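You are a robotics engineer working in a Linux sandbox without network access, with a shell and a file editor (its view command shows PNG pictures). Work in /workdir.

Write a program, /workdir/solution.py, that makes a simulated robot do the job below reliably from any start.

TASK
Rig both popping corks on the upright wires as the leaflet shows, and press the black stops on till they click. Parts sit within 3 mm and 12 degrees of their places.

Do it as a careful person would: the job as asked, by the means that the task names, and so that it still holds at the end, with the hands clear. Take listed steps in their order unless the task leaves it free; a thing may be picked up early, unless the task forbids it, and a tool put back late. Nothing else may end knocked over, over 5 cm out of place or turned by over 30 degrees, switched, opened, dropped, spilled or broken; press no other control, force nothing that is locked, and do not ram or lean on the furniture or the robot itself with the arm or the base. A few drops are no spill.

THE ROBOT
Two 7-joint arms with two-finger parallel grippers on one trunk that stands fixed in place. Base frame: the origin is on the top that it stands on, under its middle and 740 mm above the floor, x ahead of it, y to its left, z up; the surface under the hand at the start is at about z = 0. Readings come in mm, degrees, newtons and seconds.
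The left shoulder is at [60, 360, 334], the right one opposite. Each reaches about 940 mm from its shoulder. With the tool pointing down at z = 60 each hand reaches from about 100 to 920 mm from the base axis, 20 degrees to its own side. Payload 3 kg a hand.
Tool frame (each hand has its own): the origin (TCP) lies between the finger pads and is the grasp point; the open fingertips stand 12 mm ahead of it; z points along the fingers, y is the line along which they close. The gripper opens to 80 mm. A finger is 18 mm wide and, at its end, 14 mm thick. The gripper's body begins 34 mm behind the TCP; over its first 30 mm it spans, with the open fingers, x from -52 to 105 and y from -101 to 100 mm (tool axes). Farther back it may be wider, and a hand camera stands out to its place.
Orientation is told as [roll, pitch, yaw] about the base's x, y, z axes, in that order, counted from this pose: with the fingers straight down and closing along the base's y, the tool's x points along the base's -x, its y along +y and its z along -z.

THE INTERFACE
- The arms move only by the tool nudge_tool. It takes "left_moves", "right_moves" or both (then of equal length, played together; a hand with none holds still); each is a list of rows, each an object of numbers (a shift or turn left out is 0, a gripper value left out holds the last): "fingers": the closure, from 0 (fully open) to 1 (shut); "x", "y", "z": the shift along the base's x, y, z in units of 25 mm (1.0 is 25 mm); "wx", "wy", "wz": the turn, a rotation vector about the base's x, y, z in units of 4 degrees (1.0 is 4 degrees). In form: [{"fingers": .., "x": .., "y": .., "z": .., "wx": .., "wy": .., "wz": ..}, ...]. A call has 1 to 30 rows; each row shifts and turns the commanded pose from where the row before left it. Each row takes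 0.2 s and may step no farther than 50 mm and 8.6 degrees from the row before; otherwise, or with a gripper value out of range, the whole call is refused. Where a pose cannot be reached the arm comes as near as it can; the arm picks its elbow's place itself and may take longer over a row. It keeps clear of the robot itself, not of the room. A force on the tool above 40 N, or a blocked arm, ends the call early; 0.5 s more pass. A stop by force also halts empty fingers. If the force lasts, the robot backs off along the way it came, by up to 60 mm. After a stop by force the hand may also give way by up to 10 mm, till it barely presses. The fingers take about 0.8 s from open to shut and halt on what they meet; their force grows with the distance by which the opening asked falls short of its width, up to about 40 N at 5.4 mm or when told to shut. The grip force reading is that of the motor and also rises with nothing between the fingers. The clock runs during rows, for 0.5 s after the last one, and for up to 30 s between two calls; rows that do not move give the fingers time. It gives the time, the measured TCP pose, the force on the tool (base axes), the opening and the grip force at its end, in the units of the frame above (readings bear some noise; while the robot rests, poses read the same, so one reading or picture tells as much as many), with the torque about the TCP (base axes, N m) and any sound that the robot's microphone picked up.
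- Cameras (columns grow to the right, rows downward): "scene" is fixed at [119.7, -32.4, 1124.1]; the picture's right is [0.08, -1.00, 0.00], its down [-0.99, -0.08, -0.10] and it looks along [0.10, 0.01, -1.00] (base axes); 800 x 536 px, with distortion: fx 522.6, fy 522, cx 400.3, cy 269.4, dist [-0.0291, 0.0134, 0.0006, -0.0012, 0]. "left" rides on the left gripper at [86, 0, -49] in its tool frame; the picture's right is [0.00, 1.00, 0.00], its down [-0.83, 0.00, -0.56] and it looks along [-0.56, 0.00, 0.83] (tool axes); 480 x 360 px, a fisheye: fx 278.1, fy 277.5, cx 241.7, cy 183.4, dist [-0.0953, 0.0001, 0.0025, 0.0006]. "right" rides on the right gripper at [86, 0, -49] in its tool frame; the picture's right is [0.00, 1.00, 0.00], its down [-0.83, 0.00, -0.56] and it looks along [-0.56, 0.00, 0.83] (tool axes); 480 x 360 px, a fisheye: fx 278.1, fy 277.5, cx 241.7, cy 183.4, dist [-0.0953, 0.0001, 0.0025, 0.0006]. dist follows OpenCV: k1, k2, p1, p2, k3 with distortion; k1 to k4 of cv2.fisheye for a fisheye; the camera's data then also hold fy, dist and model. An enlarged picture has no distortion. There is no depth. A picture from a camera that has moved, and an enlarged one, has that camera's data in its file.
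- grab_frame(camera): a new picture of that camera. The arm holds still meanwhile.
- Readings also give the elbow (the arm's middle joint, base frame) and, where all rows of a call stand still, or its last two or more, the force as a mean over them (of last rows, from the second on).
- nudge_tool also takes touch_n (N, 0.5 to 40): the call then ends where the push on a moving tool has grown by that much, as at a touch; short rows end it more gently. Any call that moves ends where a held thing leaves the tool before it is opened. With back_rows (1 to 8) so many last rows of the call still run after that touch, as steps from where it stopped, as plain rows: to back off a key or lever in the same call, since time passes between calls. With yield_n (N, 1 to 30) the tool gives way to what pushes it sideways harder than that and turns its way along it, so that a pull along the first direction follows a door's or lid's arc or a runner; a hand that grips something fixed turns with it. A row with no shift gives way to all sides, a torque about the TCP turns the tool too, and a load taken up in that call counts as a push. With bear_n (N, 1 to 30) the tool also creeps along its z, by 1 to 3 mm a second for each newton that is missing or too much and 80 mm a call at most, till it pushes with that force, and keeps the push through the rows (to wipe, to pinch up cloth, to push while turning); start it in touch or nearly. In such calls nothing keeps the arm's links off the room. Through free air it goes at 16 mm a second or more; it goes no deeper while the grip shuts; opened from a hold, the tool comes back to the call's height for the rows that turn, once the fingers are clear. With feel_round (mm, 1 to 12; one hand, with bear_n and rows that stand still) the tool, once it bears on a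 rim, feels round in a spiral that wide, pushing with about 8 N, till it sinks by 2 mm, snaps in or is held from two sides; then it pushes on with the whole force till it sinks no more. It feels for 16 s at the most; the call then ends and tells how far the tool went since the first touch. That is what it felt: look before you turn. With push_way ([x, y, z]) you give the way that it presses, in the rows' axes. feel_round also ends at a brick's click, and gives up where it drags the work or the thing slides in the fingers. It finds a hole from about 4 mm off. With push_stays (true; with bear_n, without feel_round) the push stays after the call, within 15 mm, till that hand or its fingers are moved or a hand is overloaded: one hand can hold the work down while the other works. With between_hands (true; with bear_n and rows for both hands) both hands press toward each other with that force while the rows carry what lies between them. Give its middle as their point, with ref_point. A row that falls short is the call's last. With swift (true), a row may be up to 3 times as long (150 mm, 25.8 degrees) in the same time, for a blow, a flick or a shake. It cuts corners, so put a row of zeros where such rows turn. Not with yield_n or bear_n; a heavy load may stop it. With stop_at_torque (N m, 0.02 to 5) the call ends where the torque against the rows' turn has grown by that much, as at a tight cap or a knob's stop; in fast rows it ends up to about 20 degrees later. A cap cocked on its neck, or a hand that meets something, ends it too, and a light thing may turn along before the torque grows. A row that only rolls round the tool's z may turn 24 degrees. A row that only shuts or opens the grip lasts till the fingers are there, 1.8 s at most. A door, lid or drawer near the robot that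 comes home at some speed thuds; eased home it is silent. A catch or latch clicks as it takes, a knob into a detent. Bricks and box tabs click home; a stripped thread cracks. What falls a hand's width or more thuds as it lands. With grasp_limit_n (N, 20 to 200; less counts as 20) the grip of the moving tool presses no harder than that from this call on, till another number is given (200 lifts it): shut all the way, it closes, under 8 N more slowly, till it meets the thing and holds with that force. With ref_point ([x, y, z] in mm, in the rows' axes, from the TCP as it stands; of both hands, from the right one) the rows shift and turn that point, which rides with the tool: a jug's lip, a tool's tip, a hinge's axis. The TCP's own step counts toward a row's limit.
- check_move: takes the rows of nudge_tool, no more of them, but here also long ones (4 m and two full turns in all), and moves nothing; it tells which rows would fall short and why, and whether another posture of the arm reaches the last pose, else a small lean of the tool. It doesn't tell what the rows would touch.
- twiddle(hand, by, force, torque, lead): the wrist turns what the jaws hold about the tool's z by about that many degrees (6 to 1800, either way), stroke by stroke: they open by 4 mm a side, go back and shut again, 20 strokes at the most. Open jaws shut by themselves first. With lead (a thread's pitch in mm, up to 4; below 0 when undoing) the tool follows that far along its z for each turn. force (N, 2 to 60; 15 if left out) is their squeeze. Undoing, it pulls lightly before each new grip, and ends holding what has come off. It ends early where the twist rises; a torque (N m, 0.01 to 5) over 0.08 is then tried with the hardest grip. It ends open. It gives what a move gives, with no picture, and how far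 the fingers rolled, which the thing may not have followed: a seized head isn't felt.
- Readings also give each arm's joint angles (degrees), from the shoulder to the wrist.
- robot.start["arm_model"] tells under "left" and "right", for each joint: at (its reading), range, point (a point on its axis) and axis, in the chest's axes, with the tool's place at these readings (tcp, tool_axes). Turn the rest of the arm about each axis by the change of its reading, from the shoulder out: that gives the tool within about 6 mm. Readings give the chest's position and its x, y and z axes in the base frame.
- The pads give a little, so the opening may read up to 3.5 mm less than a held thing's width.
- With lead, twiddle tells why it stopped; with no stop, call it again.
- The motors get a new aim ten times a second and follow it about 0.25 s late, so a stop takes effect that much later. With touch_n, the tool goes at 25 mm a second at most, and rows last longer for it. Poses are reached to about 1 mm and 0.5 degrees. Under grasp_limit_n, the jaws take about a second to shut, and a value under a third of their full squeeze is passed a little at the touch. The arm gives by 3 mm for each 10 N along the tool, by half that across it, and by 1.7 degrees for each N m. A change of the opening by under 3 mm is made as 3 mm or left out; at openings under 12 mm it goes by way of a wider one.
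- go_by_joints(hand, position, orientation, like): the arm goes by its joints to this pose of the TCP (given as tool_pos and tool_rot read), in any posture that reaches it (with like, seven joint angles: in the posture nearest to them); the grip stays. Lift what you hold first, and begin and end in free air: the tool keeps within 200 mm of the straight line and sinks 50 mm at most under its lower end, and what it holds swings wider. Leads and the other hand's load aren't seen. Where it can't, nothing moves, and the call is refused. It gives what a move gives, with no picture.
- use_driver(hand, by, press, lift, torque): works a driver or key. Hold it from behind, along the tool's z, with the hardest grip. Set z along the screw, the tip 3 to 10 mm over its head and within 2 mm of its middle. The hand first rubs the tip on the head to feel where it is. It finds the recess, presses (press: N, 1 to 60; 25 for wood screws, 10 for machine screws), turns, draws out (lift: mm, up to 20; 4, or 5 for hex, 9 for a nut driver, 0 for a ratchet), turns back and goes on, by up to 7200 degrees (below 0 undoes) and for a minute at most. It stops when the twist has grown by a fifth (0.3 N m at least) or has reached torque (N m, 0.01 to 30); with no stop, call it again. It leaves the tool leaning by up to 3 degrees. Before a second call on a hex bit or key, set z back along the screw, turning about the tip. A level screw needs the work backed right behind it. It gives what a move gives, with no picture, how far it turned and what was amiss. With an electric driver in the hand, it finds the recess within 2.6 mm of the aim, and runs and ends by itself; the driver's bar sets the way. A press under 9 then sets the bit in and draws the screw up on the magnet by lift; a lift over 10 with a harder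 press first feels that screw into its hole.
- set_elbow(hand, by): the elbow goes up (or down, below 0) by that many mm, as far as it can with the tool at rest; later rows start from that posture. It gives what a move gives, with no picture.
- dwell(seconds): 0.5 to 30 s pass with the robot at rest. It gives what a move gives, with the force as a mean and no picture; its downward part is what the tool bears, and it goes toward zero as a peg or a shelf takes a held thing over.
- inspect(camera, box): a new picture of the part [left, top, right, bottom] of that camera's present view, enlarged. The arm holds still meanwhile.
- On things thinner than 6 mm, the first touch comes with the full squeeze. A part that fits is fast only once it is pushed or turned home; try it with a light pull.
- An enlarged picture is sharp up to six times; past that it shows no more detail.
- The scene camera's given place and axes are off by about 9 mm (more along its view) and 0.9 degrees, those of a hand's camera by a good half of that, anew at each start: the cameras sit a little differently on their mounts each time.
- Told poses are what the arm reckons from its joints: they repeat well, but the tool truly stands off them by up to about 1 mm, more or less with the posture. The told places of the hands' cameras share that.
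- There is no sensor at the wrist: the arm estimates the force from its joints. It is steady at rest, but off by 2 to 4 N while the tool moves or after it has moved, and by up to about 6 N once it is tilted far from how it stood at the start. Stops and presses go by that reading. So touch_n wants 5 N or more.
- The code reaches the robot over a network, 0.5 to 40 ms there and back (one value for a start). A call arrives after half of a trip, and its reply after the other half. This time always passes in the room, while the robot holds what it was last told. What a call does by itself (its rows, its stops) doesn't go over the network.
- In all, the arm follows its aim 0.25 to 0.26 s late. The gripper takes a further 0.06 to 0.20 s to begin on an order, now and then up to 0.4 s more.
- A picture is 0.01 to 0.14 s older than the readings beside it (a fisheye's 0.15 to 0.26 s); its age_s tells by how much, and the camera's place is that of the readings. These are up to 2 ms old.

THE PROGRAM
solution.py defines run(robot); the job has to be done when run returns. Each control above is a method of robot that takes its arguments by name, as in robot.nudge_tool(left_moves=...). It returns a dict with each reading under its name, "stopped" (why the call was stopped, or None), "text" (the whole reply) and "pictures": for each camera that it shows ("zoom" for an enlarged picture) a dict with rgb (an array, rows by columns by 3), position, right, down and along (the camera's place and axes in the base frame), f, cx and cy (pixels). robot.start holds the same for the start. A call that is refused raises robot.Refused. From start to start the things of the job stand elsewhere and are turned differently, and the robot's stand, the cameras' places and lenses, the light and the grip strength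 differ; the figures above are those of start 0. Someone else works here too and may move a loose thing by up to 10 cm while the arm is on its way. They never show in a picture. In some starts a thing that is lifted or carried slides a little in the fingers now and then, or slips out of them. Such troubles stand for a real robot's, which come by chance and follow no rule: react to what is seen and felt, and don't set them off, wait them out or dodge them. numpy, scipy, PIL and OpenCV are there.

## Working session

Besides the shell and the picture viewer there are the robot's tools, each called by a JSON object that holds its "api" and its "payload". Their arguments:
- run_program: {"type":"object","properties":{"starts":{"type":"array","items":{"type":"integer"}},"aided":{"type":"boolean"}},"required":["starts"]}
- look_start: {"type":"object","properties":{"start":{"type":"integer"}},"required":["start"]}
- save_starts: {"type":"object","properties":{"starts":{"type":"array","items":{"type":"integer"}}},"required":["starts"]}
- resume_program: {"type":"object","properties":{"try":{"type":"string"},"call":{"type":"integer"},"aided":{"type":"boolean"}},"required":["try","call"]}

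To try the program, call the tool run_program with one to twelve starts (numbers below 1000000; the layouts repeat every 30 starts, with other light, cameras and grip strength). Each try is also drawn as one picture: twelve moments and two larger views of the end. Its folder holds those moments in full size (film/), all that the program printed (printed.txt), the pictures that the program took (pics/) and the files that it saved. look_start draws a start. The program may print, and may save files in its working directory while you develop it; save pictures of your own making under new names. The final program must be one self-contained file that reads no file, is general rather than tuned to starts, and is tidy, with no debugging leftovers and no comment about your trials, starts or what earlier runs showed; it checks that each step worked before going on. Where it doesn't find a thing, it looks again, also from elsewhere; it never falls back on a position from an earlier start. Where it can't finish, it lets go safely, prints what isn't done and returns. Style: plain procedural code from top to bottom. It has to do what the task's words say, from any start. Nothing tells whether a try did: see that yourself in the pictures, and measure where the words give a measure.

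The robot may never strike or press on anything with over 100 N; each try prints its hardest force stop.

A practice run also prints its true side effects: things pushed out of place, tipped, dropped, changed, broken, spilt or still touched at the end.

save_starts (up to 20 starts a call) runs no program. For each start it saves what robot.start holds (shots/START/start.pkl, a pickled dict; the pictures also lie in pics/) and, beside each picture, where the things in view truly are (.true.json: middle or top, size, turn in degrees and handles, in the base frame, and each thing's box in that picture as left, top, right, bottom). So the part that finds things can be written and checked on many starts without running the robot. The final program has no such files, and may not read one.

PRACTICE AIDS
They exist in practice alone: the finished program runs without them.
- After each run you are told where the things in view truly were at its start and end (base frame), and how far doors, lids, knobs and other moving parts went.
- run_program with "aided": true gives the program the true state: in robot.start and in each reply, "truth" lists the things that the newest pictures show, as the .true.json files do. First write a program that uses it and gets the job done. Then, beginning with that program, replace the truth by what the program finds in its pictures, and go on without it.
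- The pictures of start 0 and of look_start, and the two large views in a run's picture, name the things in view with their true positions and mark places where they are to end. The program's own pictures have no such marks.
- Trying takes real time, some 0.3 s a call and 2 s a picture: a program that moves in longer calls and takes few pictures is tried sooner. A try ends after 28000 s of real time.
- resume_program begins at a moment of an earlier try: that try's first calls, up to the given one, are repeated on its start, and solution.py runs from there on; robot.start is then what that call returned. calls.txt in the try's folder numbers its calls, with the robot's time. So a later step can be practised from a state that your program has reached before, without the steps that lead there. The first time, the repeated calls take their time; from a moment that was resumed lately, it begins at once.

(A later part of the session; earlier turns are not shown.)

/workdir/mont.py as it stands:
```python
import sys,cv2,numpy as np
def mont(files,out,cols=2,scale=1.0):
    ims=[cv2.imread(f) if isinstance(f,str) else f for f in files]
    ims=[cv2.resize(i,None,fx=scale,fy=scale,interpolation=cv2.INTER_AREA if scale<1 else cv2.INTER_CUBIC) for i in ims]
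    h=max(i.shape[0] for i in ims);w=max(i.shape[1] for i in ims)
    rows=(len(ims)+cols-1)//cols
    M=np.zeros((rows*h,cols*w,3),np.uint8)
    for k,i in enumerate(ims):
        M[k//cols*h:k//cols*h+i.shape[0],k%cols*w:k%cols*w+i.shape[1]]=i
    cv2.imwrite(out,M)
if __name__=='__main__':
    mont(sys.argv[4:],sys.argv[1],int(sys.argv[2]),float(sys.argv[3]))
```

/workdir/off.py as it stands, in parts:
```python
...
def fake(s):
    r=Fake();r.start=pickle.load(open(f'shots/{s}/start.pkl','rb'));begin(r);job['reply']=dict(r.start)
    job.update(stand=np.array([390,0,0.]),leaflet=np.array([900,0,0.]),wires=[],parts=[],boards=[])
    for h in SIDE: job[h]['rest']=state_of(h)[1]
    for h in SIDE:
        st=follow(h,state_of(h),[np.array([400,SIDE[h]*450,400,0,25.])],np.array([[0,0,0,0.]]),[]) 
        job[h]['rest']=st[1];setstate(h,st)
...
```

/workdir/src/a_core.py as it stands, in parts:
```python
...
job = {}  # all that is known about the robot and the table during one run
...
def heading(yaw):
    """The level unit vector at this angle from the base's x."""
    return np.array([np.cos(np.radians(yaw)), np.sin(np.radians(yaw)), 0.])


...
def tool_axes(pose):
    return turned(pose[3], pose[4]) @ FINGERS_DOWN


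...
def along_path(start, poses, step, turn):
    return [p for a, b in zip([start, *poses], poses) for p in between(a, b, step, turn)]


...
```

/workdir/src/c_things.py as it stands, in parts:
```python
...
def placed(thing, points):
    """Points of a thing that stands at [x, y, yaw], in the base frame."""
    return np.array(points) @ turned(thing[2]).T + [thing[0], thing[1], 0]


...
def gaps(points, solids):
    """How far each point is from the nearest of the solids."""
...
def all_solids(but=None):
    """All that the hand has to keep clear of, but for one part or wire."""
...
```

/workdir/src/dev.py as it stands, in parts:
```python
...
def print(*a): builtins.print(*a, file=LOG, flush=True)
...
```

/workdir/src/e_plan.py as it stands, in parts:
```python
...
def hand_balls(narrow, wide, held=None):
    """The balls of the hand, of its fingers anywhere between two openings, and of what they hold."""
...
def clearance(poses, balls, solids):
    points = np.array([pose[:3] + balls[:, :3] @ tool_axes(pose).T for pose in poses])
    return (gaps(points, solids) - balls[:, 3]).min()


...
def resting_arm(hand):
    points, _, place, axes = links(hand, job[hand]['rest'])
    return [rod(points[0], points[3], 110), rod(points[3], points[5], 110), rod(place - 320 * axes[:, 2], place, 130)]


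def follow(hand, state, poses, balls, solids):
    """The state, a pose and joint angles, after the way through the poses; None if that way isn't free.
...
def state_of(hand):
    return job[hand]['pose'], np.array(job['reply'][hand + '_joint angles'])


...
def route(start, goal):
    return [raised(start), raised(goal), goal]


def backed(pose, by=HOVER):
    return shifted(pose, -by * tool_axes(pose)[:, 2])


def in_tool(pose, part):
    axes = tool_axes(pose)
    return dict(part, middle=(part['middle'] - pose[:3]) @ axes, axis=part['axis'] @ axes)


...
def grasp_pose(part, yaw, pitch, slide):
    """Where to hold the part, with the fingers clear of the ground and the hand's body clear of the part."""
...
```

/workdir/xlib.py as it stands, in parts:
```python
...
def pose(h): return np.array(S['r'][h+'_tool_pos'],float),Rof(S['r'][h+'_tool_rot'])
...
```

```bash
cd /workdir && cat src/c_things.py src/d_see.py
```

```text
# ---------------------------------------------------------------- the things of the job

def barrel(*half):
    return [(-along, radius) for along, radius in half[::-1]] + list(half)


def part_kind(profile, hole, colour, tilt=90, grip=0, **more):
    """A part is a body of revolution. Its profile has pairs of height over its middle and radius.

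    Its rings are the edges inside its outline: height, radius and the end that they face (0: the side).
    tilt is that of its axis when it lies, and grip the height over its middle at which it is held.
    """
    half = -profile[0][0]
    return {'profile': np.array(profile, float), 'half': half, 'radius': max(radius for _, radius in profile),
            'rings': [(-half, hole, -1)] + more.pop('rings', [(half, hole, 1)]), 'colour': colour,
            'tilt': tilt, 'grip': grip, 'either_way': profile == barrel(*profile[len(profile) // 2:]), **more}


BEAD = barrel((4, 7.1), (6, 6.4), (7, 4.8))
KINDS = {
    'egg weight': part_kind(barrel((7.5, 7.3), (9.8, 6.6), (11, 5)), 3.4, 'grey'),
    'brass bead': part_kind(barrel((3.5, 6.5), (5.4, 6), (6.3, 4.7)), 3.4, 'brass'),
    'red bead': part_kind(BEAD, 3.4, 'red'),
    'blue bead': part_kind(BEAD, 3.4, 'blue'),
    'orange cork': part_kind([(-33, 9.5), (-26, 12.5), (-10.5, 17.6), (2, 19.5), (13, 20.4), (24, 20.4), (33, 19.6)],
                             4, 'orange', tilt=82, grip=19, rings=[(-10.7, 17.6, 0), (33, 19.6, 1), (29, 2.8, 1)]),
    'green cork': part_kind([(-33, 9.3), (-26, 15), (-10, 19), (2, 19.3), (14, 18.4), (25, 15), (33, 9.1)],
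                            4, 'green', grip=2, rings=[(-9.8, 19, 0), (33, 9.1, 1), (33, 2.7, 1)]),
    'black stop': part_kind([(-11, 5.2), (-10, 6.3), (3.4, 6.3), (6.6, 3.8)], 3.4, 'grey', grip=-3,
                            rings=[], knob=np.array([(9.7, 2.7), (11.3, 2.7)])),
}

# The leaflet's steps, each with what goes on the wire by the orange dot and on the wire by the green dot.
STEPS = [('egg weight', 'egg weight'), ('brass bead', 'brass bead'), ('orange cork', 'green cork'),
         ('red bead', 'blue bead'), ('black stop', 'black stop')]

# Colours by the logarithms of red over green (a) and of green over blue (b).
COLOURS = {
    'red': lambda a, b: (a > .5) & (b < .15),
    'orange': lambda a, b: (a > .38) & (b > .15),
    'green': lambda a, b: (a < -.15) & (b > .45),
    'blue': lambda a, b: (b < -.35) & (a < .1),
    'brass': lambda a, b: (b - a > .33) & (a > -.15),
    'grey': lambda a, b: (np.abs(a + b) < .17) & (np.abs(a - b) < .15),
}

STAND_TOP, COLLAR_TOP, WIRE_TOP, WIRE_RADIUS, BOARD_TOP = 22, 49, 192, 1.5, 10
STAND_HALF, BOARD_HALF, LEAFLET_HALF = np.array([35, 85]), np.array([100, 75]), 210
WIRES_ON_STAND = np.array([[0, 50, 0], [0, -50, 0]])
DOTS_ON_STAND = WIRES_ON_STAND + [-23, 0, STAND_TOP]


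def placed(thing, points):
    """Points of a thing that stands at [x, y, yaw], in the base frame."""
    return np.array(points) @ turned(thing[2]).T + [thing[0], thing[1], 0]


def covers(thing, half, point):
    return (np.abs((point - placed(thing, [0, 0, 0])) @ turned(thing[2]))[:2] < half).all()


def support_under(point):
    if covers(job['stand'], STAND_HALF + 2, point):
        return STAND_TOP
    return BOARD_TOP * any(covers(board, BOARD_HALF + 3, point) for board in job['boards'])


def surface(part, profile):
    """Rings of points on the part, one for each pair of the profile."""
    return part['middle'] + (profile[:, None, :1] * UP + profile[:, None, 1:] * CIRCLE) @ axes_along(part['axis']).T


def on_wire(wire, kind):
    """The part of this kind where it is to end, as the next on the wire."""
    foot = WIRE_TOP - STOP_DEPTH if kind == 'black stop' else stack_top(wire)
    return {'kind': kind, 'middle': wire['foot'] + UP * (foot + KINDS[kind]['half']), 'axis': UP}


def stack_top(wire):
    return COLLAR_TOP + sum(2 * KINDS[part['kind']]['half'] for part in wire['parts'])


STOP_DEPTH = 12


# ---------------------------------------------------------------- what is in the way

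def solid(middle, half, axes=np.eye(3), radius=0):
    """A box whose edges along its third axis are padded by the radius; a cylinder is a padded line."""
    return np.r_[middle, half, radius, axes.ravel()]


def rod(start, end, radius):
    start, end = np.array(start, float), np.array(end, float)
    return solid((start + end) / 2, [0, 0, np.linalg.norm(end - start) / 2], axes_along(unit(end - start)), radius)


def block(thing, half, top, at=(0, 0)):
    return solid(placed(thing, [*at, top / 2]), [*half, top / 2], turned(thing[2]))


def part_solid(part):
    kind = KINDS[part['kind']]
    return solid(part['middle'], [0, 0, kind['half']], axes_along(part['axis']), kind['radius'])


def gaps(points, solids):
    """How far each point is from the nearest of the solids."""
    solids = np.array(solids)
    axes = solids[:, 7:].reshape(-1, 3, 3)
    x, y, z = (np.maximum(np.abs(points @ axes[:, :, k].T - (solids[:, :3] * axes[:, :, k]).sum(1)) - solids[:, 3 + k], 0)
               for k in range(3))
    return np.sqrt((np.maximum(np.sqrt(x * x + y * y) - solids[:, 6], 0) ** 2 + z * z).min(-1))


def tall_solids():
    """The robot's fixed parts, the leaflet, and the stand with what is on it."""
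    solids = [rod([0, 0, 0], [0, 0, 90], 52), solid([-25, 0, 97], [105, 28, 14]), rod([0, 0, 100], [-230, 0, 800], 25)]
    for y in (360, -360):
        solids += [rod([60, y, 0], [60, y, 400], 74), solid([-10, y, 40], [80, 98, 40]), rod([60, y, 220], [60, y, 400], 115)]
    leaflet, stand = job['leaflet'], job['stand']
    leaning = turned(leaflet[2], 27)
    solids += [solid(placed(leaflet, [0, 0, 0]) + leaning @ [57, 0, 150], [60, LEAFLET_HALF + 5, 150], leaning),
               block(leaflet, (35, LEAFLET_HALF + 5), 268, (165, 0)),
               block(stand, STAND_HALF, STAND_TOP), block(stand, (11, 106), 9)]
    for wire in job['wires']:
        solids += [rod(wire['foot'], wire['foot'] + UP * COLLAR_TOP, 10), *map(part_solid, wire['parts'])]
    return solids


def all_solids(but=None):
    """All that the hand has to keep clear of, but for one part or wire."""
    solids = tall_solids() + [solid([0, 0, -50], [2000, 2000, 50])]
    solids += [rod(wire['foot'], wire['foot'] + UP * WIRE_TOP, 3) for wire in job['wires'] if wire is not but]
    solids += [part_solid(part) for part in job['parts'] if part is not but]
    for board in job['boards']:
        solids.append(block(board, BOARD_HALF, BOARD_TOP))
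        solids += [block(board, (1.5 + 2 * (x != 0), 1.5), 18, (x, y)) for x in (-68, 0, 68) for y in (-40, 40)]
    return solids


def hidden(eye, point, margin):
    """Whether a tall thing comes within the margin of the line of sight."""
    return gaps(point + np.arange(0, 250, 4)[:, None] * unit(eye - point), tall_solids()).min() < margin


# ---------------------------------------------------------------- finding things in pictures

def has_colour(tones, colour):
    return COLOURS[colour](tones[..., 0], tones[..., 1])


def tones_at(view, points):
    return cv2.remap(view['tones'], project(view, points).astype(np.float32), None, cv2.INTER_LINEAR)


def scale_at(view, point):
    """Pixels per mm."""
    eye, axes = view['camera']
    return view['f'] / ((point - eye) @ axes[:, 2])


def middle_of(view):
    return np.array(view['tones'].shape[1::-1]) / 2


def depth_in(view, points):
    """How many pixels inside the picture's border the points are."""
    return (middle_of(view) - np.abs(project(view, points) - middle_of(view))).min(-1)


def spots(view, colour, radius):
    """The pixels at the middles of patches of this colour that have about this radius in pixels."""
    patches = has_colour(cv2.GaussianBlur(view['tones'], (0, 0), 1), colour).astype(np.float32)
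    share = cv2.GaussianBlur(patches, (0, 0), radius * .7) - cv2.GaussianBlur(patches, (0, 0), radius * 2)
    highest = cv2.dilate(share, np.ones((2 * int(radius * 1.5) + 1,) * 2, np.uint8))
    return cv2.connectedComponentsWithStats(((share > .22) & (share == highest)).astype(np.uint8))[3][1:]


def part_edges(view, part):
    kind = KINDS[part['kind']]
    edges = [outline_edges(view, surface(part, kind[piece]).reshape(-1, 3), count)
             for piece, count in (('profile', 60), ('knob', 15)) if piece in kind]
    rings = np.array(kind['rings'])
    for points, end in zip(surface(part, rings[:, :2]), rings[:, 2]):
        outward = end * part['axis'] if end else unit(points - points.mean(0))
        facing = (outward * unit(view['camera'][0] - points)).sum(1)
        edges.append(ring_edges(view, points, np.clip(facing * 2 - .3, 0, .6)))
    return joined(edges)


def colour_share(view, part):
    """The share of the part's visible, coloured surface that the view shows in its colour."""
    kind = KINDS[part['kind']]
    profile = kind['profile'][kind['profile'][:, 0] > -9]
    points = surface(part, profile * [1, .8])
    nearer = (points - part['middle']) @ unit(view['camera'][0] - part['middle']) > 0
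    return (has_colour(tones_at(view, points), kind['colour']) & nearer).sum() / max(nearer.sum(), 1)


def best_part(view, part_of, guesses, reach, tries=3):
    """Fit a part within reach mm of the guesses; part_of turns the numbers into a part."""
    reach *= scale_at(view, part_of(np.array(guesses[0][0], float))['middle'])
    found = []
    for score, numbers in fit([view], lambda v, n: part_edges(v, part_of(n)), guesses, reach, tries):
        part = part_of(numbers)
        found.append(dict(part, score=score * min(1, .2 + colour_share(view, part) / .75)))
    return max(found, key=lambda part: part['score'])


def resting_part(view, kind, point, reach, turn, known=None):
    """The best fit of a part that stands or lies near the point; turn is the step in which yaws are tried."""
    def part_of(numbers):
        return {'kind': kind, 'middle': numbers[:3], 'axis': turned(*numbers[3:])[:, 2]}

    def guess(height, yaw, tilt, turn_spread):
        pixel = project(view, point)
        place = on_level(view, pixel, support_under(on_level(view, pixel, height + BOARD_TOP / 2)) + height)
        return [*place, yaw, tilt], [reach, reach, .5 + .1 * turn_spread, turn_spread, turn_spread / 3]

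    shape = KINDS[kind]
    guesses = [guess(shape['half'], 0, tilt, .01) for tilt in ((0, 180) if kind == 'orange cork' else (0,))]
    guesses += [guess(shape['radius'] - (90 - shape['tilt']) * .4, yaw, shape['tilt'], turn)
                for yaw in range(0, 180 if shape['either_way'] else 360, turn)]
    if known is not None and abs(known['axis'][2]) < .99:
        guesses.append(([*known['middle'], bearing(known['axis']), np.degrees(np.arccos(known['axis'][2]))], guesses[-1][1]))
    return best_part(view, part_of, guesses, reach)


def look_alikes(kind):
    return [other for other in KINDS if KINDS[other]['colour'] == KINDS[kind]['colour']]


def parts_in(view):
    """All that may be a loose part in a wide view."""
    found, scale = [], scale_at(view, on_level(view, middle_of(view), 0))
    for colour in COLOURS:
        kinds = [kind for kind in KINDS if KINDS[kind]['colour'] == colour and still_loose(kind)]
        if not kinds:
            continue
        radius = KINDS[kinds[0]]['radius']
        for pixel in spots(view, colour, radius * scale):
            point = on_level(view, pixel, radius + support_under(on_level(view, pixel, radius)))
            if depth_in(view, point) > radius * scale and abs(point[1]) < 620 and not hidden(view['camera'][0], point, 3):
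                found += [resting_part(view, kind, point, 4 + radius * .8, 20) for kind in kinds]
    return [part for part in found if part['score'] > LEAST_MATCH]


LEAST_MATCH = .55


def still_loose(kind):
    """How many parts of the kind aren't on a wire yet."""
    return sum(step.count(kind) for step in STEPS) - sum(p['kind'] == kind for wire in job['wires'] for p in wire['parts'])


def note_parts(found):
    """Keep the best find at each place as the loose parts, the best first."""
    job['parts'] = []
    for part in sorted(found, key=lambda part: -part['score']):
        if all(gaps(part['middle'], [part_solid(other)]) > 3 for other in job['parts']):
            job['parts'].append(part)


def plan_view(views, z):
    """The level z from above, in cells of 2 mm: their places, and 1 or -1 where they differ from the table or don't."""
    x, y = np.meshgrid(np.arange(-40, 760, 2.), np.arange(-660, 660, 2.), indexing='ij')
    points = np.dstack([x, y, np.full_like(x, z)])
    warmth, deepest = np.full(x.shape, np.nan), np.full(x.shape, 2.)
    for view in views:
        depth = depth_in(view, points)
        warmth = np.where(depth > deepest, tones_at(view, points)[..., :2].sum(-1), warmth)
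        deepest = np.maximum(depth, deepest)
    return points, np.nan_to_num(np.clip((warmth + .15) * 20, -1, 1)).astype(np.float32)


def best_rectangle(points, cells, half, yaws, allowed, open_back=False):
    """The [x, y, yaw] of the rectangle that has the most marked cells inside its rim and the fewest outside."""
    ticks = np.arange(-1 - np.hypot(*half + 16) // 2, 2 + np.hypot(*half + 16) // 2) * 2
    x, y = np.meshgrid(ticks, ticks, indexing='ij')
    best = (-1, None)
    for yaw in yaws:
        local = np.dstack([x, y]) @ turned(yaw)[:2, :2]
        inside = (half - np.abs(local)).min(-1)
        stencil = np.clip(inside, -1, 1) * (np.abs(inside) < 14) * ~(open_back & (local[..., 0] > 0))
        scores = cv2.filter2D(cells, -1, stencil / np.abs(stencil).sum(), borderType=cv2.BORDER_CONSTANT) * allowed
        if scores.max() > best[0]:
            best = scores.max(), np.r_[points.reshape(-1, 3)[scores.argmax(), :2], yaw]
    return best


def note_furniture(views):
    """Find the leaflet, by the middle of its lower edge, and the peg boards."""
    points, cells = plan_view(views, 0)
    beyond = points[..., 0] > job['stand'][0] + 100
    score, leaflet = best_rectangle(points, cells, np.array([30, LEAFLET_HALF]), range(-25, 26), beyond, open_back=True)
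    if score < .3:
        raise Setback("the leaflet wasn't found")
    job['leaflet'], job['boards'] = np.r_[placed(leaflet, [-30, 0, 0])[:2], leaflet[2]], []
    points, cells = plan_view(views, BOARD_TOP)
    allowed = gaps(points, tall_solids()) > 60
    for _ in range(2):
        _, board = best_rectangle(points, cells, BOARD_HALF, range(-90, 90, 6), allowed)
        near = np.linalg.norm(points[..., :2] - board[:2], axis=-1)
        score, board = best_rectangle(points, cells, BOARD_HALF, board[2] + np.arange(-4, 5), near < 12)
        if score > .5:
            job['boards'].append(board)
        allowed &= near > 130
```

```bash
cd /workdir && cat src/e_plan.py src/dev.py off.py t3.py t10.py
```

```text
# ---------------------------------------------------------------- planning moves

TRAVEL_HEIGHT, HOVER, OVER_TIP, SIDESTEP = 330, 60, 18, 26

# Balls that cover the hand with a margin, as x, y, z in tool axes and radius: its body, what sticks out
# of that, its flange, and the camera with its line of sight.
HAND_BALLS = ([(0, y, z, 26) for y in range(-84, 85, 21) for z in (-54, -92)]
              + [(-39, y, z, 20) for y in (-6, 6) for z in (-57, -75)] + [(0, 65, -135, 32)]
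              + [(0, 0, z, 54) for z in range(-135, -291, -31)]
              + [(95, 0, -69, 31), (65, 0, -95, 24), (64, 0, -35, 6), (48, 0, -26, 6), (34, 0, -18, 5)])


def hand_balls(narrow, wide, held=None):
    """The balls of the hand, of its fingers anywhere between two openings, and of what they hold."""
    fingers = [(x, y, z, 4) for x in (-5, 5) for y in np.linspace(narrow / 2 + 4, wide / 2 + 10.5, 4) for z in (4, -4)]
    fingers += [(0, wide / 2 + 10, -14, 11), (0, wide / 2 + 16, -27, 11)]
    balls = [HAND_BALLS, fingers, np.array(fingers) * [1, -1, 1, 1]]
    if held:
        inside = surface(held, KINDS[held['kind']]['profile'] * [.9, 1] - [0, 3.5])[:, ::6].reshape(-1, 3)
        balls.append(np.column_stack([inside, np.full(len(inside), 1.)]))
    return np.concatenate(balls)


def clearance(poses, balls, solids):
    points = np.array([pose[:3] + balls[:, :3] @ tool_axes(pose).T for pose in poses])
    return (gaps(points, solids) - balls[:, 3]).min()


def links(hand, angles):
    """A point on each joint's axis, these axes, and the tool's place and axes at the joint angles."""
    model = job[hand]['model']
    turns = Rotation.from_rotvec(model['axis'] * (angles - model['at'])[:, None], degrees=True).as_matrix()
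    spin, offset, points, axes = np.eye(3), job['chest'], [], []
    for point, axis, turn in zip(model['point'], model['axis'], turns):
        points.append(spin @ point + offset)
        axes.append(spin @ axis)
        spin = spin @ turn
        offset = points[-1] - spin @ point
    return np.array(points), np.array(axes), spin @ model['tcp'] + offset, spin @ model['tool_axes'].T


def resting_arm(hand):
    points, _, place, axes = links(hand, job[hand]['rest'])
    return [rod(points[0], points[3], 110), rod(points[3], points[5], 110), rod(place - 320 * axes[:, 2], place, 130)]


def follow(hand, state, poses, balls, solids):
    """The state, a pose and joint angles, after the way through the poses; None if that way isn't free.

    The arm is taken to move its joints as little as it can, as the robot does.
    """
    steps, angles = along_path(state[0], poses, 25, 5), state[1]
    solids = solids + resting_arm(OTHER[hand])
    if clearance(steps, balls, solids) < 0:
        return None
    low, high = job[hand]['model']['range'].T
    low, high, forearm = np.minimum(low + 8, angles - 1), np.maximum(high - 8, angles + 1), []
    for pose in steps:
        for most in (25, 2):
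            points, axes, place, frame = links(hand, angles)
            error = np.r_[(pose[:3] - place) / 1000, np.cross(frame.T, tool_axes(pose).T).sum(0) / 2]
            jacobian = np.r_[np.cross(axes, place - points).T / 1000, axes.T]
            change = np.degrees(jacobian.T @ np.linalg.solve(jacobian @ jacobian.T + 1e-5 * np.eye(6), error))
            angles = angles + change
            if np.abs(change).max() > most or (angles < low).any() or (angles > high).any():
                return None
        forearm += [*np.linspace(points[3], points[5], 6), points[5] + 60 * axes[5], points[5] - 60 * axes[5]]
    return (poses[-1], angles) if gaps(np.array(forearm), solids).min() > 75 else None


def state_of(hand):
    return job[hand]['pose'], np.array(job['reply'][hand + '_joint angles'])


def reachable(hand, poses):
    """Whether the robot's own check, which knows its body, lets the hand go through the poses."""
    steps = along_path(job[hand]['pose'], poses, 300, 40)[:30]
    return 'would fall short' not in job['robot'].check_move(**{hand + '_moves': rows_for(hand, steps)})['text']


def raised(pose):
    return np.r_[pose[:2], max(pose[2], TRAVEL_HEIGHT), pose[3:]]


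def route(start, goal):
    return [raised(start), raised(goal), goal]


def backed(pose, by=HOVER):
    return shifted(pose, -by * tool_axes(pose)[:, 2])


def in_tool(pose, part):
    axes = tool_axes(pose)
    return dict(part, middle=(part['middle'] - pose[:3]) @ axes, axis=part['axis'] @ axes)


def carried(place, axes, held):
    return dict(held, middle=place + axes @ held['middle'], axis=axes @ held['axis'])


def fingertip_drop(pitch):
    """How far under the TCP the fingertips reach, with a little to spare."""
    return 1 + 12.3 * np.cos(np.radians(pitch)) + 9 * abs(np.sin(np.radians(pitch)))


def grasp_pose(part, yaw, pitch, slide):
    """Where to hold the part, with the fingers clear of the ground and the hand's body clear of the part."""
    kind = KINDS[part['kind']]
    pose = np.r_[part['middle'] + (kind['grip'] + slide) * part['axis'], yaw, pitch]
    pose = backed(pose, max(0, -28 - surface(in_tool(pose, part), kind['profile'])[..., 2].min()))
    pose[2] = max(pose[2], support_under(part['middle']) + fingertip_drop(pitch))
    return pose


def upright(part):
    return abs(part['axis'][2]) > .7


def grasps(part, crosswise):
    """Ways to take the part, the likeliest first. Crosswise, a lying part is taken by its ends."""
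    kind, solids, found = KINDS[part['kind']], all_solids(part), []
    width = 2 * (kind['half'] if crosswise else kind['radius'])
    if upright(part):
        ways = itertools.product(range(-240, 241, 15), (0, 20, 40, 55), [0])
    else:
        yaws = bearing(part['axis']) + 90 * crosswise + np.arange(-360, 361, 180)
        slides = [-kind['grip']] if crosswise else (0, -kind['half'] / 2.5, kind['half'] / 2.5)
        ways = itertools.product(yaws[np.abs(yaws) < 270], (0, -15, 15, 30, 40), slides)
    for (yaw, pitch, slide), gap in itertools.product(ways, (5 + width / 20, 3)):
        pose, opening = grasp_pose(part, yaw, pitch, slide), min(width + 2 * gap, 80)
        room = clearance([pose], hand_balls(width, opening), solids)
        for hand in SIDE if room > .5 else ():
            cost = (abs(pitch) * .3 + abs(slide) * 3 + 8 * max(4.5 - room, 0) + 12 * (gap == 3)
                    + abs(yaw + SIDE[hand] * 20) * .03 - np.clip(SIDE[hand] * pose[1], -300, 150) * .04)
            found.append({'hand': hand, 'pose': pose, 'slide': slide, 'width': width, 'opening': opening,
                          'held': in_tool(pose, part), 'cost': cost})
    return sorted(found, key=lambda grasp: grasp['cost'])


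def after_pick(part, grasp):
    """The arm's state once it has lifted the part so, or None if it can't."""
    hand, pose = grasp['hand'], grasp['pose']
    balls, state = hand_balls(grasp['width'], grasp['opening']), state_of(hand)
    state = follow(hand, state, route(state[0], backed(pose)), balls, all_solids())
    balls = hand_balls(grasp['width'], grasp['opening'], grasp['held'])
    return state and follow(hand, state, [pose, backed(pose), raised(backed(pose))], balls, all_solids(part))


def upright_pitch(held):
    """The tool's pitch at which the held part stands upright."""
    return np.degrees(np.arctan2(held['axis'][0], -held['axis'][2]))


def holding_pose(held, yaw, foot):
    """The tool's pose at which the held part stands upright with its foot at this point."""
    pose = np.array([0, 0, 0, yaw, upright_pitch(held)])
    return shifted(pose, foot + KINDS[held['kind']]['half'] * UP - tool_axes(pose) @ held['middle'])


def threading_depth(kind):
    return STOP_DEPTH if kind == 'black stop' else KINDS[kind]['half'] + 2


def sighting_poses(over):
    return [shifted(over, side * SIDESTEP * tool_axes(over)[:, 1]) for side in (1, -1)]


def ways_to_thread(grasp, state, wire):
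    """Ways to put the held part on the wire: the part as held, top end first, the yaw and the poses."""
    hand, held, tip = grasp['hand'], grasp['held'], wire['foot'] + WIRE_TOP * UP
    solids, balls = all_solids(wire), hand_balls(grasp['width'], grasp['opening'])
    ends = [held, dict(held, axis=-held['axis'])][:1 + KINDS[held['kind']]['either_way']]
    ways = [(end, yaw) for end in ends for yaw in range(-240, 241, 15) if -92 < upright_pitch(end) < 92]
    for end, yaw in sorted(ways, key=lambda way: abs(way[1] + SIDE[hand] * 20) + abs(upright_pitch(way[0]) - 20)):
        over, down = (holding_pose(end, yaw, tip + UP * z) for z in (OVER_TIP, -threading_depth(end['kind'])))
        sights = sighting_poses(over)
        poses = route(state[0], sights[0]) + [sights[1], over, down, raised(down)]
        if clearance([down], balls, solids) > 2 and follow(hand, state, poses, balls, solids):
            yield end, yaw, poses


def direct_grasps(part, wire):
    """The grasps with which the part can go straight to the wire."""
    for grasp in grasps(part, False):
        pitch = upright_pitch(grasp['held'])
        if KINDS[part['kind']]['either_way'] or abs(pitch) < 92:
            state = after_pick(part, grasp)
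            if state and next(ways_to_thread(grasp, state, wire), None):
                yield grasp


import pickle, time, builtins
np.set_printoptions(suppress=True, precision=2, linewidth=200)
LOG = open('log.txt', 'w')
def print(*a): builtins.print(*a, file=LOG, flush=True)
VIEWS = []; TRUTH = {}
_look = look
def look(hand, point, radius):
    v = _look(hand, point, radius); v['point'] = point; v['radius'] = radius; v['n'] = len(VIEWS)
    import sys; v['by'] = sys._getframe(1).f_code.co_name
    VIEWS.append(dict(v)); return v
def dump(**more):
    pickle.dump(dict(views=VIEWS, truth=TRUTH, **more), open('data.pkl', 'wb'))
import pickle,glob,time,os
from mont import mont
import numpy as np
np.set_printoptions(suppress=True, precision=2, linewidth=200)
for f in sorted(glob.glob('src/[a-y]_*.py')): exec(compile(open(f).read(),f,'exec'))
STARTS=[3,8,9,12,13,14,15,18,21,29]
def data(s,run='010'):
    D=pickle.load(open(f'runs/{run}_start{s}/data.pkl','rb'))
    job.clear()
    for h in SIDE: job[h]={'mount':np.zeros(6)}
    return D
def draw(view,edges,scale=1,crop=None,col=(255,0,255)):
    im=view['rgb'][...,::-1].copy();p,n,w=edges;o=np.zeros(2)
    if crop:
        c=p[w>0].mean(0);o=np.clip(np.round(c-crop/2),0,480-crop).astype(int);im=im[o[1]:o[1]+crop,o[0]:o[0]+crop]
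    im=cv2.resize(im,None,fx=scale,fy=scale,interpolation=cv2.INTER_CUBIC)
    for q in p[w>0]: cv2.circle(im,tuple(np.round(((q-o+.5)*scale-.5)*16).astype(int)),12,col,-1,cv2.LINE_AA,4)
    return im
def cal(s):
    D=data(s);M,X=pickle.load(open('v/mounts.pkl','rb'))[s]
    for h in SIDE: job[h]['mount']=M[h]
    for h in SIDE:
        T=np.concatenate([tones_of(v['rgb'][::4,::4],0).reshape(-1,3) for v in D['views'] if v['hand']==h and v['by']=='tile'][2:4]);w=T[:,:2].sum(1)
        job[h]['cast']=np.r_[np.median(T[w<np.percentile(w,60),:2],0)-[-.19,-.12],0]
    for v in D['views']: v['camera']=camera_of(v);v['tones']=tones_of(v['rgb'],job[v['hand']]['cast'])
    D['stand']=X;D['things']=list(D['truth'].values());D['tiles']=[v for v in D['views'] if v['by']=='tile']
    return D
def kname(n): return {'line stop':'black stop','green popping cork':'green cork','orange popping cork':'orange cork'}.get(n,n)
class Fake: pass
def fake(s):
    r=Fake();r.start=pickle.load(open(f'shots/{s}/start.pkl','rb'));begin(r);job['reply']=dict(r.start)
    job.update(stand=np.array([390,0,0.]),leaflet=np.array([900,0,0.]),wires=[],parts=[],boards=[])
    for h in SIDE: job[h]['rest']=state_of(h)[1]
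    for h in SIDE:
        st=follow(h,state_of(h),[np.array([400,SIDE[h]*450,400,0,25.])],np.array([[0,0,0,0.]]),[]) 
        job[h]['rest']=st[1];setstate(h,st)
def setstate(h,st): job[h]['pose']=st[0];job['reply'][h+'_joint angles']=st[1]
exec(open('off.py').read())
PAD_LINES = np.array([[(8.7, 9.4, -7.5), (8.7, 9.4, 4.5)], [(8.7, 1, -8.7), (8.7, 8, -8.7)], [(8, 8.2, -8.7), (-8, 8.2, -8.7)],
                      [(-8.7, 1, -8.7), (-8.7, 8, -8.7)], [(8.7, 2, 6.55), (8.7, 12, 6.55)]])
def with_mount(view, mount):
    return dict(view, camera=camera_of(view, mount))
def pad_edges(view, mount):
    lines = PAD_LINES + [0, view['width'] / 2, 0]
    lines = view['place'] + np.concatenate([lines, lines * [1, -1, 1]]) @ view['axes'].T
    return line_edges(with_mount(view, np.r_[mount, 0, 0, 0]), lines[:, 0], lines[:, 1], 10)
ROUND = np.array([heading(a) for a in range(0, 360, 10)])
def ring_edges(view, middle, radius, spokes=ROUND):
    pixels = project(view, middle + radius * spokes)
    return pixels, unit(np.roll(pixels, 1, 0) - np.roll(pixels, -1, 0))[:, ::-1] * [1, -1], np.ones(len(pixels))
def joined(edges): return tuple(np.concatenate(e) for e in zip(*edges))
def dots_of(stand):
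    return np.r_[stand[:2], 22] + np.array([[-23, 50, 0], [-23, -50, 0]]) @ turned(stand[2]).T
def dot_edges(view, stand):
    return joined([ring_edges(view, dot, 8) for dot in dots_of(stand)])
def chroma(rgb):
    light = np.log(np.float32(rgb) + 25)
    return light - light.mean(-1, keepdims=True)
out={}
for s in STARTS:
    D=data(s);t=time.time()
    for h in SIDE:
        V=[v for v in D['views'] if v['hand']==h and v['by']=='pads']
        sc,sh=fit(V[:1],pad_edges,[unit(CAMERA_AT)*d for d in range(-16,17,2)],[8,8,8],55)
        sh=refine(V,pad_edges,sh,np.ones(3)*3)
        job[h]['mount'][:3]=sh
    for v in D['views']: v['camera']=camera_of(v)
    found=[]
    for v in D['views']:
        if v['by']!='tile':continue
        c=chroma(v['rgb']);m=(c[...,1]-c[...,2]>.45)&(c[...,1]-c[...,0]>.1)
        n,l,st,cc=cv2.connectedComponentsWithStats(m.astype(np.uint8))
        for k in range(1,n):
            if 200<st[k,4]<1500:
                P=on_level(v,cc[k],22)
                sc,x=fit([v],dot_edges,[np.r_[(P+turned(a)@[23,50,0])[:2],a] for a in range(-20,21,4)],[8,8,8],4,1)
                found.append((sc,x))
    found.sort(key=lambda e:-e[0]);print(s,[(round(a,2),b) for a,b in found[:7]])
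    X=found[0][1]
    for h in SIDE:
        obs=[]
        for v in D['views']:
            if v['hand']!=h or v['by'] not in('dots','tile'):continue
            p=project(v,dots_of(X))
            if (np.abs(p-240)>235).any():continue
            sc,x=fit([v],dot_edges,[X],[20,20,3],30*v['f']/450)
            if sc>.35:obs.append((v,project(v,dots_of(x)),sc))
        def res(y):
            return np.r_[np.ravel([(project(with_mount(v,np.r_[job[h]['mount'][:3],y[:3]]),dots_of(y[3:]))-p)*400/v['f'] for v,p,_ in obs]),y[:3]*.4]
        r=least_squares(res,np.r_[0,0,0,X]);job[h]['mount'][3:]=r.x[:3]
        print('  ',h,job[h]['mount'],r.x[3:],'%.2f'%r.fun[:-3].std(),np.array([o[2] for o in obs]))
    out[s]=({h:job[h]['mount'] for h in SIDE},r.x[3:])
pickle.dump(out,open('v/mounts.pkl','wb'))
exec(open('off.py').read())
fake(0);print(job['left']['rest'],job['right']['rest'])
job['stand']=np.array([390,-10,0.]);job['leaflet']=np.array([540,0,0.])
for X,lx in (([390,-10,0.],540),([290,40,0.],426),([390,90,0.],540),([390,-110,0.],540)):
  job['stand']=np.array(X);job['leaflet']=np.array([lx,X[1],0.]);job['wires']=[{'foot':f,'parts':[]} for f in placed(job['stand'],WIRES_ON_STAND)]
  for st in STEPS[:4]:
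    for w,k in zip(job['wires'],st): w['parts'].append(on_wire(w,k))
  job['wires'][0]['parts'].append(on_wire(job['wires'][0],'black stop'))
  print(X)
  for wi in (1,0):
   if wi==0: job['wires'][0]['parts'].pop()
   for p,d in ((0,180),(-15,180),(0,0),(15,0),(30,0),(40,0)):
    part=dict(kind='black stop',middle=np.array([250,-150,6.3]),axis=heading(d));pose=grasp_pose(part,0,p,0)
    g=dict(hand='right',pose=pose,width=12.6,opening=24,held=in_tool(pose,part));t=time.time()
    st=after_pick(part,g)
    print(' wire',wi,p,round(upright_pitch(g['held'])),st is not None and sorted(w[1] for w in ways_to_thread(g,st,job['wires'][wi])),'%.1f'%(time.time()-t))
```

```bash
cd /workdir && cat solution.py | sed -n 150,260p; cat xlib.py x1.py; ls runs/008_start0 runs/010_start12; tail -30 runs/008_start0/calls.txt
```

```text
    eye, camera = camera_of({'hand': hand, 'place': place, 'axes': axes})
    seen = (point - eye) @ camera
    half = max(radius * np.linalg.norm(seen) / seen[2] ** 2, .14)
    ends = seen[:2] / seen[2] + [[-half, 0], [half, 0]]
    lens = job['robot'].start['pictures'][hand]
    (left, row), (right, _) = cv2.fisheye.distortPoints(
        ends[None], np.array([[lens['f'], 0, lens['cx']], [0, lens['fy'], lens['cy']], [0, 0, 1]]), np.array(lens['dist']))[0]
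    height, width = lens['rgb'].shape[:2]
    left, row = np.clip(left, 0, width - 40), np.clip(row, 10, height - 10)
    box = [int(left), int(row) - 10, int(np.clip(right, left + 40, width)), int(row) + 10]
    picture = job['robot'].inspect(camera=hand, box=box)['pictures']['zoom']
    axes = np.column_stack([picture['right'], picture['down'], picture['along']]) @ CAMERA_AXES.T
    view = {'hand': hand, 'axes': axes, 'place': picture['position'] - axes @ CAMERA_AT + job[hand]['camera_shift'],
            'rgb': picture['rgb'], 'f': picture['f'], 'centre': np.array([picture['cx'], picture['cy']]),
            'width': grip_width(hand)}
    view['camera'] = camera_of(view)
    return view


def viewpoint(point, distance, yaw, pitch):
    """The tool pose whose camera looks straight at the point from this distance."""
    pose = np.array([0., 0., 0., yaw, pitch])
    return shifted(pose, point - tool_axes(pose) @ (CAMERA_AT + distance * CAMERA_AXES[:, 2]))


def begin(robot):
    job.clear()
    job.update(robot=robot, reply=robot.start)
    for hand in SIDE:
        place, axes = measured(hand)
        shift = place + axes @ CAMERA_AT - robot.start['pictures'][hand]['position']
        job[hand] = {'pose': np.zeros(5), 'mount': np.zeros(6), 'camera_shift': shift}
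        adopt_measured(hand)


import pickle, time, builtins
np.set_printoptions(suppress=True, precision=2, linewidth=200)
LOG = open('log.txt', 'w')
def print(*a): builtins.print(*a, file=LOG, flush=True)
VIEWS = []; TRUTH = {}
_look = look
def look(hand, point, radius):
    v = _look(hand, point, radius); v['point'] = point; v['radius'] = radius; v['n'] = len(VIEWS)
    import sys; v['by'] = sys._getframe(1).f_code.co_name
    VIEWS.append(dict(v)); return v
def dump(**more):
    pickle.dump(dict(views=VIEWS, truth=TRUTH, **more), open('data.pkl', 'wb'))
def blobs(mask):
    count, labels, stats, middles = cv2.connectedComponentsWithStats(mask.astype(np.uint8))
    return [(middles[k], stats[k, 4], stats[k,2:4]) for k in range(1, count) if stats[k, 4] > 20]
def dots_in(view):
    hue, sat, val = cv2.split(cv2.cvtColor(view['rgb'], cv2.COLOR_RGB2HSV))
    out=[]
    for m in ((hue<16)&(sat>140),(hue>30)&(hue<65)&(sat>90)):
        m=m&(val>.9*np.median(val))
        L=[]
        for c,a,wh in blobs(m):
            P=on_level(view,c+np.array([[0,0],[1,0],[0,1]]),22.); A=a*np.linalg.norm(np.cross(P[1]-P[0],P[2]-P[0]))
            if 120<A<260 and a>.6*wh[0]*wh[1]: L.append(P[0])
        out.append(L)
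    return out
def run(robot):
    begin(robot)
    def note(r):
        for t in r['truth']: TRUTH[(t['name'],tuple(t['centre']))]=t
    note(robot.start)
    for h in SIDE:
        move(h,[np.array([420,SIDE[h]*400,400,0,26.])])
    for h in SIDE:
        s=SIDE[h]
        for y in (380,130):
            move(h,[np.array([420,s*y,400,0,26.])])
            note(robot.grab_frame(camera=h))
            for tx in (190,480):
                for ty in (-135,135): look(h,np.array([tx,s*y+ty,0.]),140);VIEWS[-1]['by']='tile'
            for (name,c),t in list(TRUTH.items()):
                if 'board' in name or 'leaf' in name or abs(c[1]-s*y)>260: continue
                look(h,np.array(c),45 if 'cork' not in name else 70);VIEWS[-1]['by']=name
        move(h,[np.array([420,s*400,400,0,26.])])
    O,G=[],[]
    for v in VIEWS:
        if v['by']=='tile': a,b=dots_in(v);O+=a;G+=b
    pairs=sorted(((abs(np.linalg.norm(a-b)-100)+abs(a[0]-b[0])*.3+max(a[0]-400,0),k,(a+b)/2) for k,(a,b) in enumerate(itertools.product(O,G))))
    X=pairs[0][2] if pairs else np.array([340,0,22.]);print(X,len(pairs))
    for h in SIDE:
        s=SIDE[h]
        for dist,yaw,pitch in ((400,0,26),(400,-s*90,34),(440,-s*90,0)):
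            print(move(h,[viewpoint(X,dist,yaw,pitch)],width=50),measured(h)[0]-job[h]['pose'][:3],job['reply'][h+'_joint angles'])
            look(h,X,75);VIEWS[-1]['by']='dots'
            if pitch==26: look(h,measured(h)[0],42);VIEWS[-1]['by']='pads'
        move(h,[np.array([420,s*400,400,0,26.])],width=20)
        look(h,measured(h)[0],28);VIEWS[-1]['by']='pads'
    dump()
import numpy as np, cv2, time, pickle
import builtins
LOG=open("log.txt","w")
def print(*a): builtins.print(*a,file=LOG,flush=True)
from scipy.spatial.transform import Rotation as Rot
R0=np.diag([-1.,1,-1])
S={}
def Rof(rot): return Rot.from_euler('xyz',rot,degrees=True).as_matrix()@R0
def pose(h): return np.array(S['r'][h+'_tool_pos'],float),Rof(S['r'][h+'_tool_rot'])
def rows_to(p0,Ra,p1,Rb,step=40,turn=8,fingers=None):
    w=Rot.from_matrix(Rb@Ra.T).as_rotvec(degrees=True); d=np.array(p1,float)-p0
    n=int(max(1,np.ceil(np.linalg.norm(d)/step),np.ceil(np.linalg.norm(w)/turn)))
    row=dict(zip(['x','y','z','wx','wy','wz'],map(float,np.r_[d/n/25,w/n/4])))
    if fingers is not None: row['fingers']=fingers
    return [dict(row) for _ in range(n)]
def go(h,p,R=None,step=40,turn=8,fingers=None,**kw):
    p0,Ra=pose(h)
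    if R is None: R=Ra
    rows=rows_to(p0,Ra,p,R,step,turn,fingers)
    for i in range(0,len(rows),30):
        t=time.time()
        c=S['robot'].check_move(**{h+'_moves':rows[i:i+30]})
        if 'short' in c['text']: print(c['text']); raise SystemExit
        S['r']=S['robot'].nudge_tool(**{h+'_moves':rows[i:i+30]},**kw)
        r=S['r'];p1,R1=pose(h)
        print('go',h,np.round(p,1),'err',np.round(p1-p,1),np.round(Rot.from_matrix(R1@R.T).as_rotvec(degrees=True),1),'F',r[h+'_force'],'w',r[h+'_grip_width'],r['stopped'],r[h+'_joint angles'],extra(r),'%.1fs'%(time.time()-t))
    return S['r']
def grip(h,f,**kw):
    S['r']=r=S['robot'].nudge_tool(**{h+'_moves':[{'fingers':f}]},**kw)
    print('grip',f,r[h+'_grip_width'],r[h+'_grasp_force'],r[h+'_force'],r['stopped'],extra(r))
    return r
CAM=np.array([86,0,-49.]); ALONG=np.array([-.5615,0,.8275]); DOWN=np.array([-.8275,0,-.5615])
def campix(h,X):
    p,R=pose(h); q=R.T@(np.array(X,float)-p)-CAM
    x,y,z=q[1],q@DOWN,q@ALONG
    r=np.hypot(x,y);th=np.arctan2(r,z);td=th*(1-.0953*th**2)
    return 241.7+278*td*x/max(r,1e-9),183.4+278*td*y/max(r,1e-9)
def zoom(h,X,half=40):
    u,v=campix(h,X)
    u=min(max(u,half),480-half);v=min(max(v,half*.75),360-half*.75)
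    t=time.time()
    r=S['robot'].inspect(camera=h,box=[int(u-half),int(v-half*.75),int(u+half),int(v+half*.75)])
    print('zoom',h,np.round(X),r['text'][:12],r['pictures']['zoom']['rgb'].shape,'%.1fs'%(time.time()-t))
    keep(h,r['pictures']['zoom'],X)
    return r['pictures']['zoom']
def aim(h,X,dist,az,el,**kw):
    "camera at dist from X, in direction az (deg, from X to camera) and elevation el"
    a,e=np.radians([az,el]); d=np.array([np.cos(a)*np.cos(e),np.sin(a)*np.cos(e),np.sin(e)])
    R=Rof([0,el-55.84,az-180]); c=np.array(X,float)+dist*d
    return go(h,c-R@CAM,R,**kw)
def begin(robot):
    S['robot']=robot;S['r']=robot.start

DATA=[]
def keep(h,pic,X=None):
    DATA.append(dict(hand=h,pic=pic,X=X,r={k:v for k,v in S['r'].items() if k not in('pictures','text')}))
    pickle.dump(DATA,open('data.pkl','wb'))

def extra(r): return {k:v for k,v in r.items() if not k.startswith(('left_','right_','chest','right joints','left joints')) and k not in('text','pictures','truth','stopped')}
def true(name):
    r=S['robot'].grab_frame(camera='scene'); r2=S['robot'].grab_frame(camera='right')
    print([(t['centre'],t['tilt'],t['yaw']) for t in r['truth']+r2['truth'] if name in t['name']])
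def blobs(mask):
    count, labels, stats, middles = cv2.connectedComponentsWithStats(mask.astype(np.uint8))
    return [(middles[k], stats[k, 4], stats[k,2:4]) for k in range(1, count) if stats[k, 4] > 20]
def dots_in(view):
    hue, sat, val = cv2.split(cv2.cvtColor(view['rgb'], cv2.COLOR_RGB2HSV))
    out=[]
    for m in ((hue<16)&(sat>140),(hue>30)&(hue<65)&(sat>90)):
        m=m&(val>.9*np.median(val))
        L=[]
        for c,a,wh in blobs(m):
            P=on_level(view,c+np.array([[0,0],[1,0],[0,1]]),22.); A=a*np.linalg.norm(np.cross(P[1]-P[0],P[2]-P[0]))
            if 120<A<260 and a>.6*wh[0]*wh[1]: L.append(P[0])
        out.append(L)
    return out
def run(robot):
    begin(robot)
    def note(r):
        for t in r['truth']: TRUTH[(t['name'],tuple(t['centre']))]=t
    note(robot.start)
    for h in SIDE:
        move(h,[np.array([420,SIDE[h]*400,400,0,26.])])
    for h in SIDE:
        s=SIDE[h]
        for y in (380,130):
            move(h,[np.array([420,s*y,400,0,26.])])
            note(robot.grab_frame(camera=h))
            for tx in (190,480):
                for ty in (-135,135): look(h,np.array([tx,s*y+ty,0.]),140);VIEWS[-1]['by']='tile'
            for (name,c),t in list(TRUTH.items()):
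                if 'board' in name or 'leaf' in name or abs(c[1]-s*y)>260: continue
                look(h,np.array(c),45 if 'cork' not in name else 70);VIEWS[-1]['by']=name
        move(h,[np.array([420,s*400,400,0,26.])])
    O,G=[],[]
    for v in VIEWS:
        if v['by']=='tile': a,b=dots_in(v);O+=a;G+=b
    pairs=sorted(((abs(np.linalg.norm(a-b)-100)+abs(a[0]-b[0])*.3+max(a[0]-400,0),k,(a+b)/2) for k,(a,b) in enumerate(itertools.product(O,G))))
    X=pairs[0][2] if pairs else np.array([340,0,22.]);print(X,len(pairs))
    for h in SIDE:
        s=SIDE[h]
        for dist,yaw,pitch in ((400,0,26),(400,-s*90,34),(440,-s*90,0)):
            print(move(h,[viewpoint(X,dist,yaw,pitch)],width=50),measured(h)[0]-job[h]['pose'][:3],job['reply'][h+'_joint angles'])
            look(h,X,75);VIEWS[-1]['by']='dots'
            if pitch==26: look(h,measured(h)[0],42);VIEWS[-1]['by']='pads'
        move(h,[np.array([420,s*400,400,0,26.])],width=20)
        look(h,measured(h)[0],28);VIEWS[-1]['by']='pads'
    dump()
runs/008_start0:
calls.txt
data.pkl
film
film.png
log.txt
pics
printed.txt
solution.py

runs/010_start12:
calls.txt
data.pkl
film
film.png
log.txt
pics
printed.txt
solution.py
56 33.2 s nudge_tool
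57 33.2 s inspect
58 33.3 s grab_frame
59 33.3 s grab_frame
60 33.3 s check_move
61 35.8 s nudge_tool
62 35.8 s inspect
63 35.8 s grab_frame
64 35.8 s grab_frame
65 37.0 s nudge_tool
66 37.0 s check_move
67 37.9 s nudge_tool
68 37.9 s grab_frame
69 37.9 s grab_frame
70 37.9 s check_move
71 41.0 s nudge_tool
72 41.0 s check_move
73 44.1 s nudge_tool
74 44.1 s check_move
75 45.8 s nudge_tool
76 45.8 s check_move
77 47.2 s nudge_tool
78 47.2 s inspect
79 48.3 s nudge_tool
80 48.3 s inspect
81 48.3 s check_move
82 50.2 s nudge_tool
83 50.2 s inspect
84 50.3 s grab_frame
85 50.3 s grab_frame
```

View /workdir/start0/pics/000_scene.png

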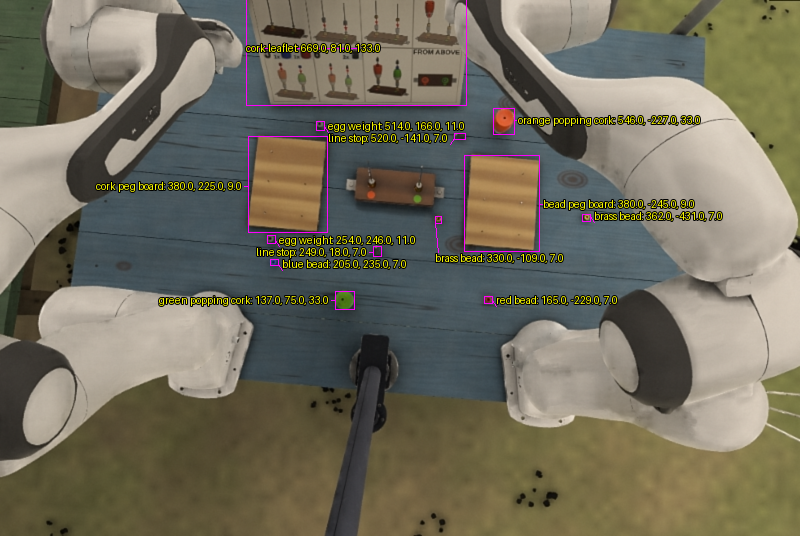

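```bash
cd /workdir && cat > t11.py <<'E'
exec(open('off.py').read())
fake(0)
job['stand']=np.array([390,-10,0.]);job['leaflet']=np.array([540,0,0.]);job['wires']=[{'foot':f,'parts':[]} for f in placed(job['stand'],WIRES_ON_STAND)]
for p,d in ((0,180),(-15,180),(15,0),(30,0)):
    part=dict(kind='black stop',middle=np.array([250,-150,6.3]),axis=heading(d));pose=grasp_pose(part,0,p,0)
    g=dict(hand='right',pose=pose,width=12.6,opening=24,held=in_tool(pose,part))
    balls=hand_balls(12.6,24);st=state_of('right');S=all_solids()+resting_arm('left')
    steps=along_path(st[0],route(st[0],backed(pose)),25,5)
    print(p,pose,'c1',clearance(steps,balls,S))
    s2=follow('right',st,route(st[0],backed(pose)),balls,all_solids());print(s2)
    b=hand_balls(12.6,24,g['held'])
    print('c2',clearance([pose],b,S),clearance([pose],balls,S))
    pts=pose[:3]+b[:,:3]@tool_axes(pose).T;gg=gaps(pts,S)-b[:,3];print(b[gg.argmin()])
    if s2: print(follow('right',s2,[pose],b,all_solids()))
print(job['right']['model'])
E
OMP_NUM_THREADS=1 python t11.py
```

```text
0 [ 253.  -150.    13.3    0.     0. ] c1 53.85941582172241
None
c2 2.501714877818877 5.299999999999997
[-6.   0.1  9.8  1. ]
-15 [ 253.   -150.     15.21    0.    -15.  ] c1 31.482690859157714
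None
c2 2.5000879653315593 6.052460538609353
[-2.76  0.02 12.86  1.  ]
15 [ 247.   -150.     15.21    0.     15.  ] c1 61.56566155203616
None
c2 2.5139828511137097 6.052460538609353
[-8.88  0.28  9.73  1.  ]
30 [ 247.   -150.     16.15    0.     30.  ] c1 16.915797210483056
(array([ 277.  , -150.  ,   68.11,    0.  ,   30.  ]), array([ 19.59,   8.11,  16.98, 156.33,  22.58,  42.81,  16.64]))
c2 2.5679525744406817 6.188010851410837
[-1.1   0.61 13.9   1.  ]
(array([ 247.  , -150.  ,   16.15,    0.  ,   30.  ]), array([ 21.09,  17.74,  18.73, 158.07,  26.12,  31.27,  14.67]))
{'at': array([ 16.03,  -1.57,   4.51, 117.35,   0.14,  64.2 ,  20.49]), 'range': array([[-164.,  164.],
       [ -99.,   99.],
       [-164.,  164.],
       [   6.,  174.],
       [-164.,  164.],
       [ -33.,  179.],
       [-209.,  119.]]), 'point': array([[  60. , -360. ,    0. ],
       [  60. , -360. ,    0. ],
       [  51.7, -362.4,  315.9],
       [ 128.9, -333.5,  318.2],
       [ 486.3, -199.7,  225.4],
       [ 486.3, -199.7,  225.4],
       [ 568.8, -168.9,  118.5]]), 'axis': array([[ 0.  ,  0.  ,  1.  ],
       [-0.28,  0.96,  0.  ],
       [-0.03, -0.01,  1.  ],
       [-0.35,  0.94, -0.  ],
       [ 0.84,  0.32, -0.43],
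       [-0.35,  0.94,  0.  ],
       [ 0.  ,  0.  , -1.  ]]), 'slides': array([False, False, False, False, False, False, False]), 'tcp': array([ 568.8, -168.9,   18.5]), 'tool_axes': array([[-1.,  0., -0.],
       [ 0.,  1.,  0.],
       [ 0.,  0., -1.]])}
```

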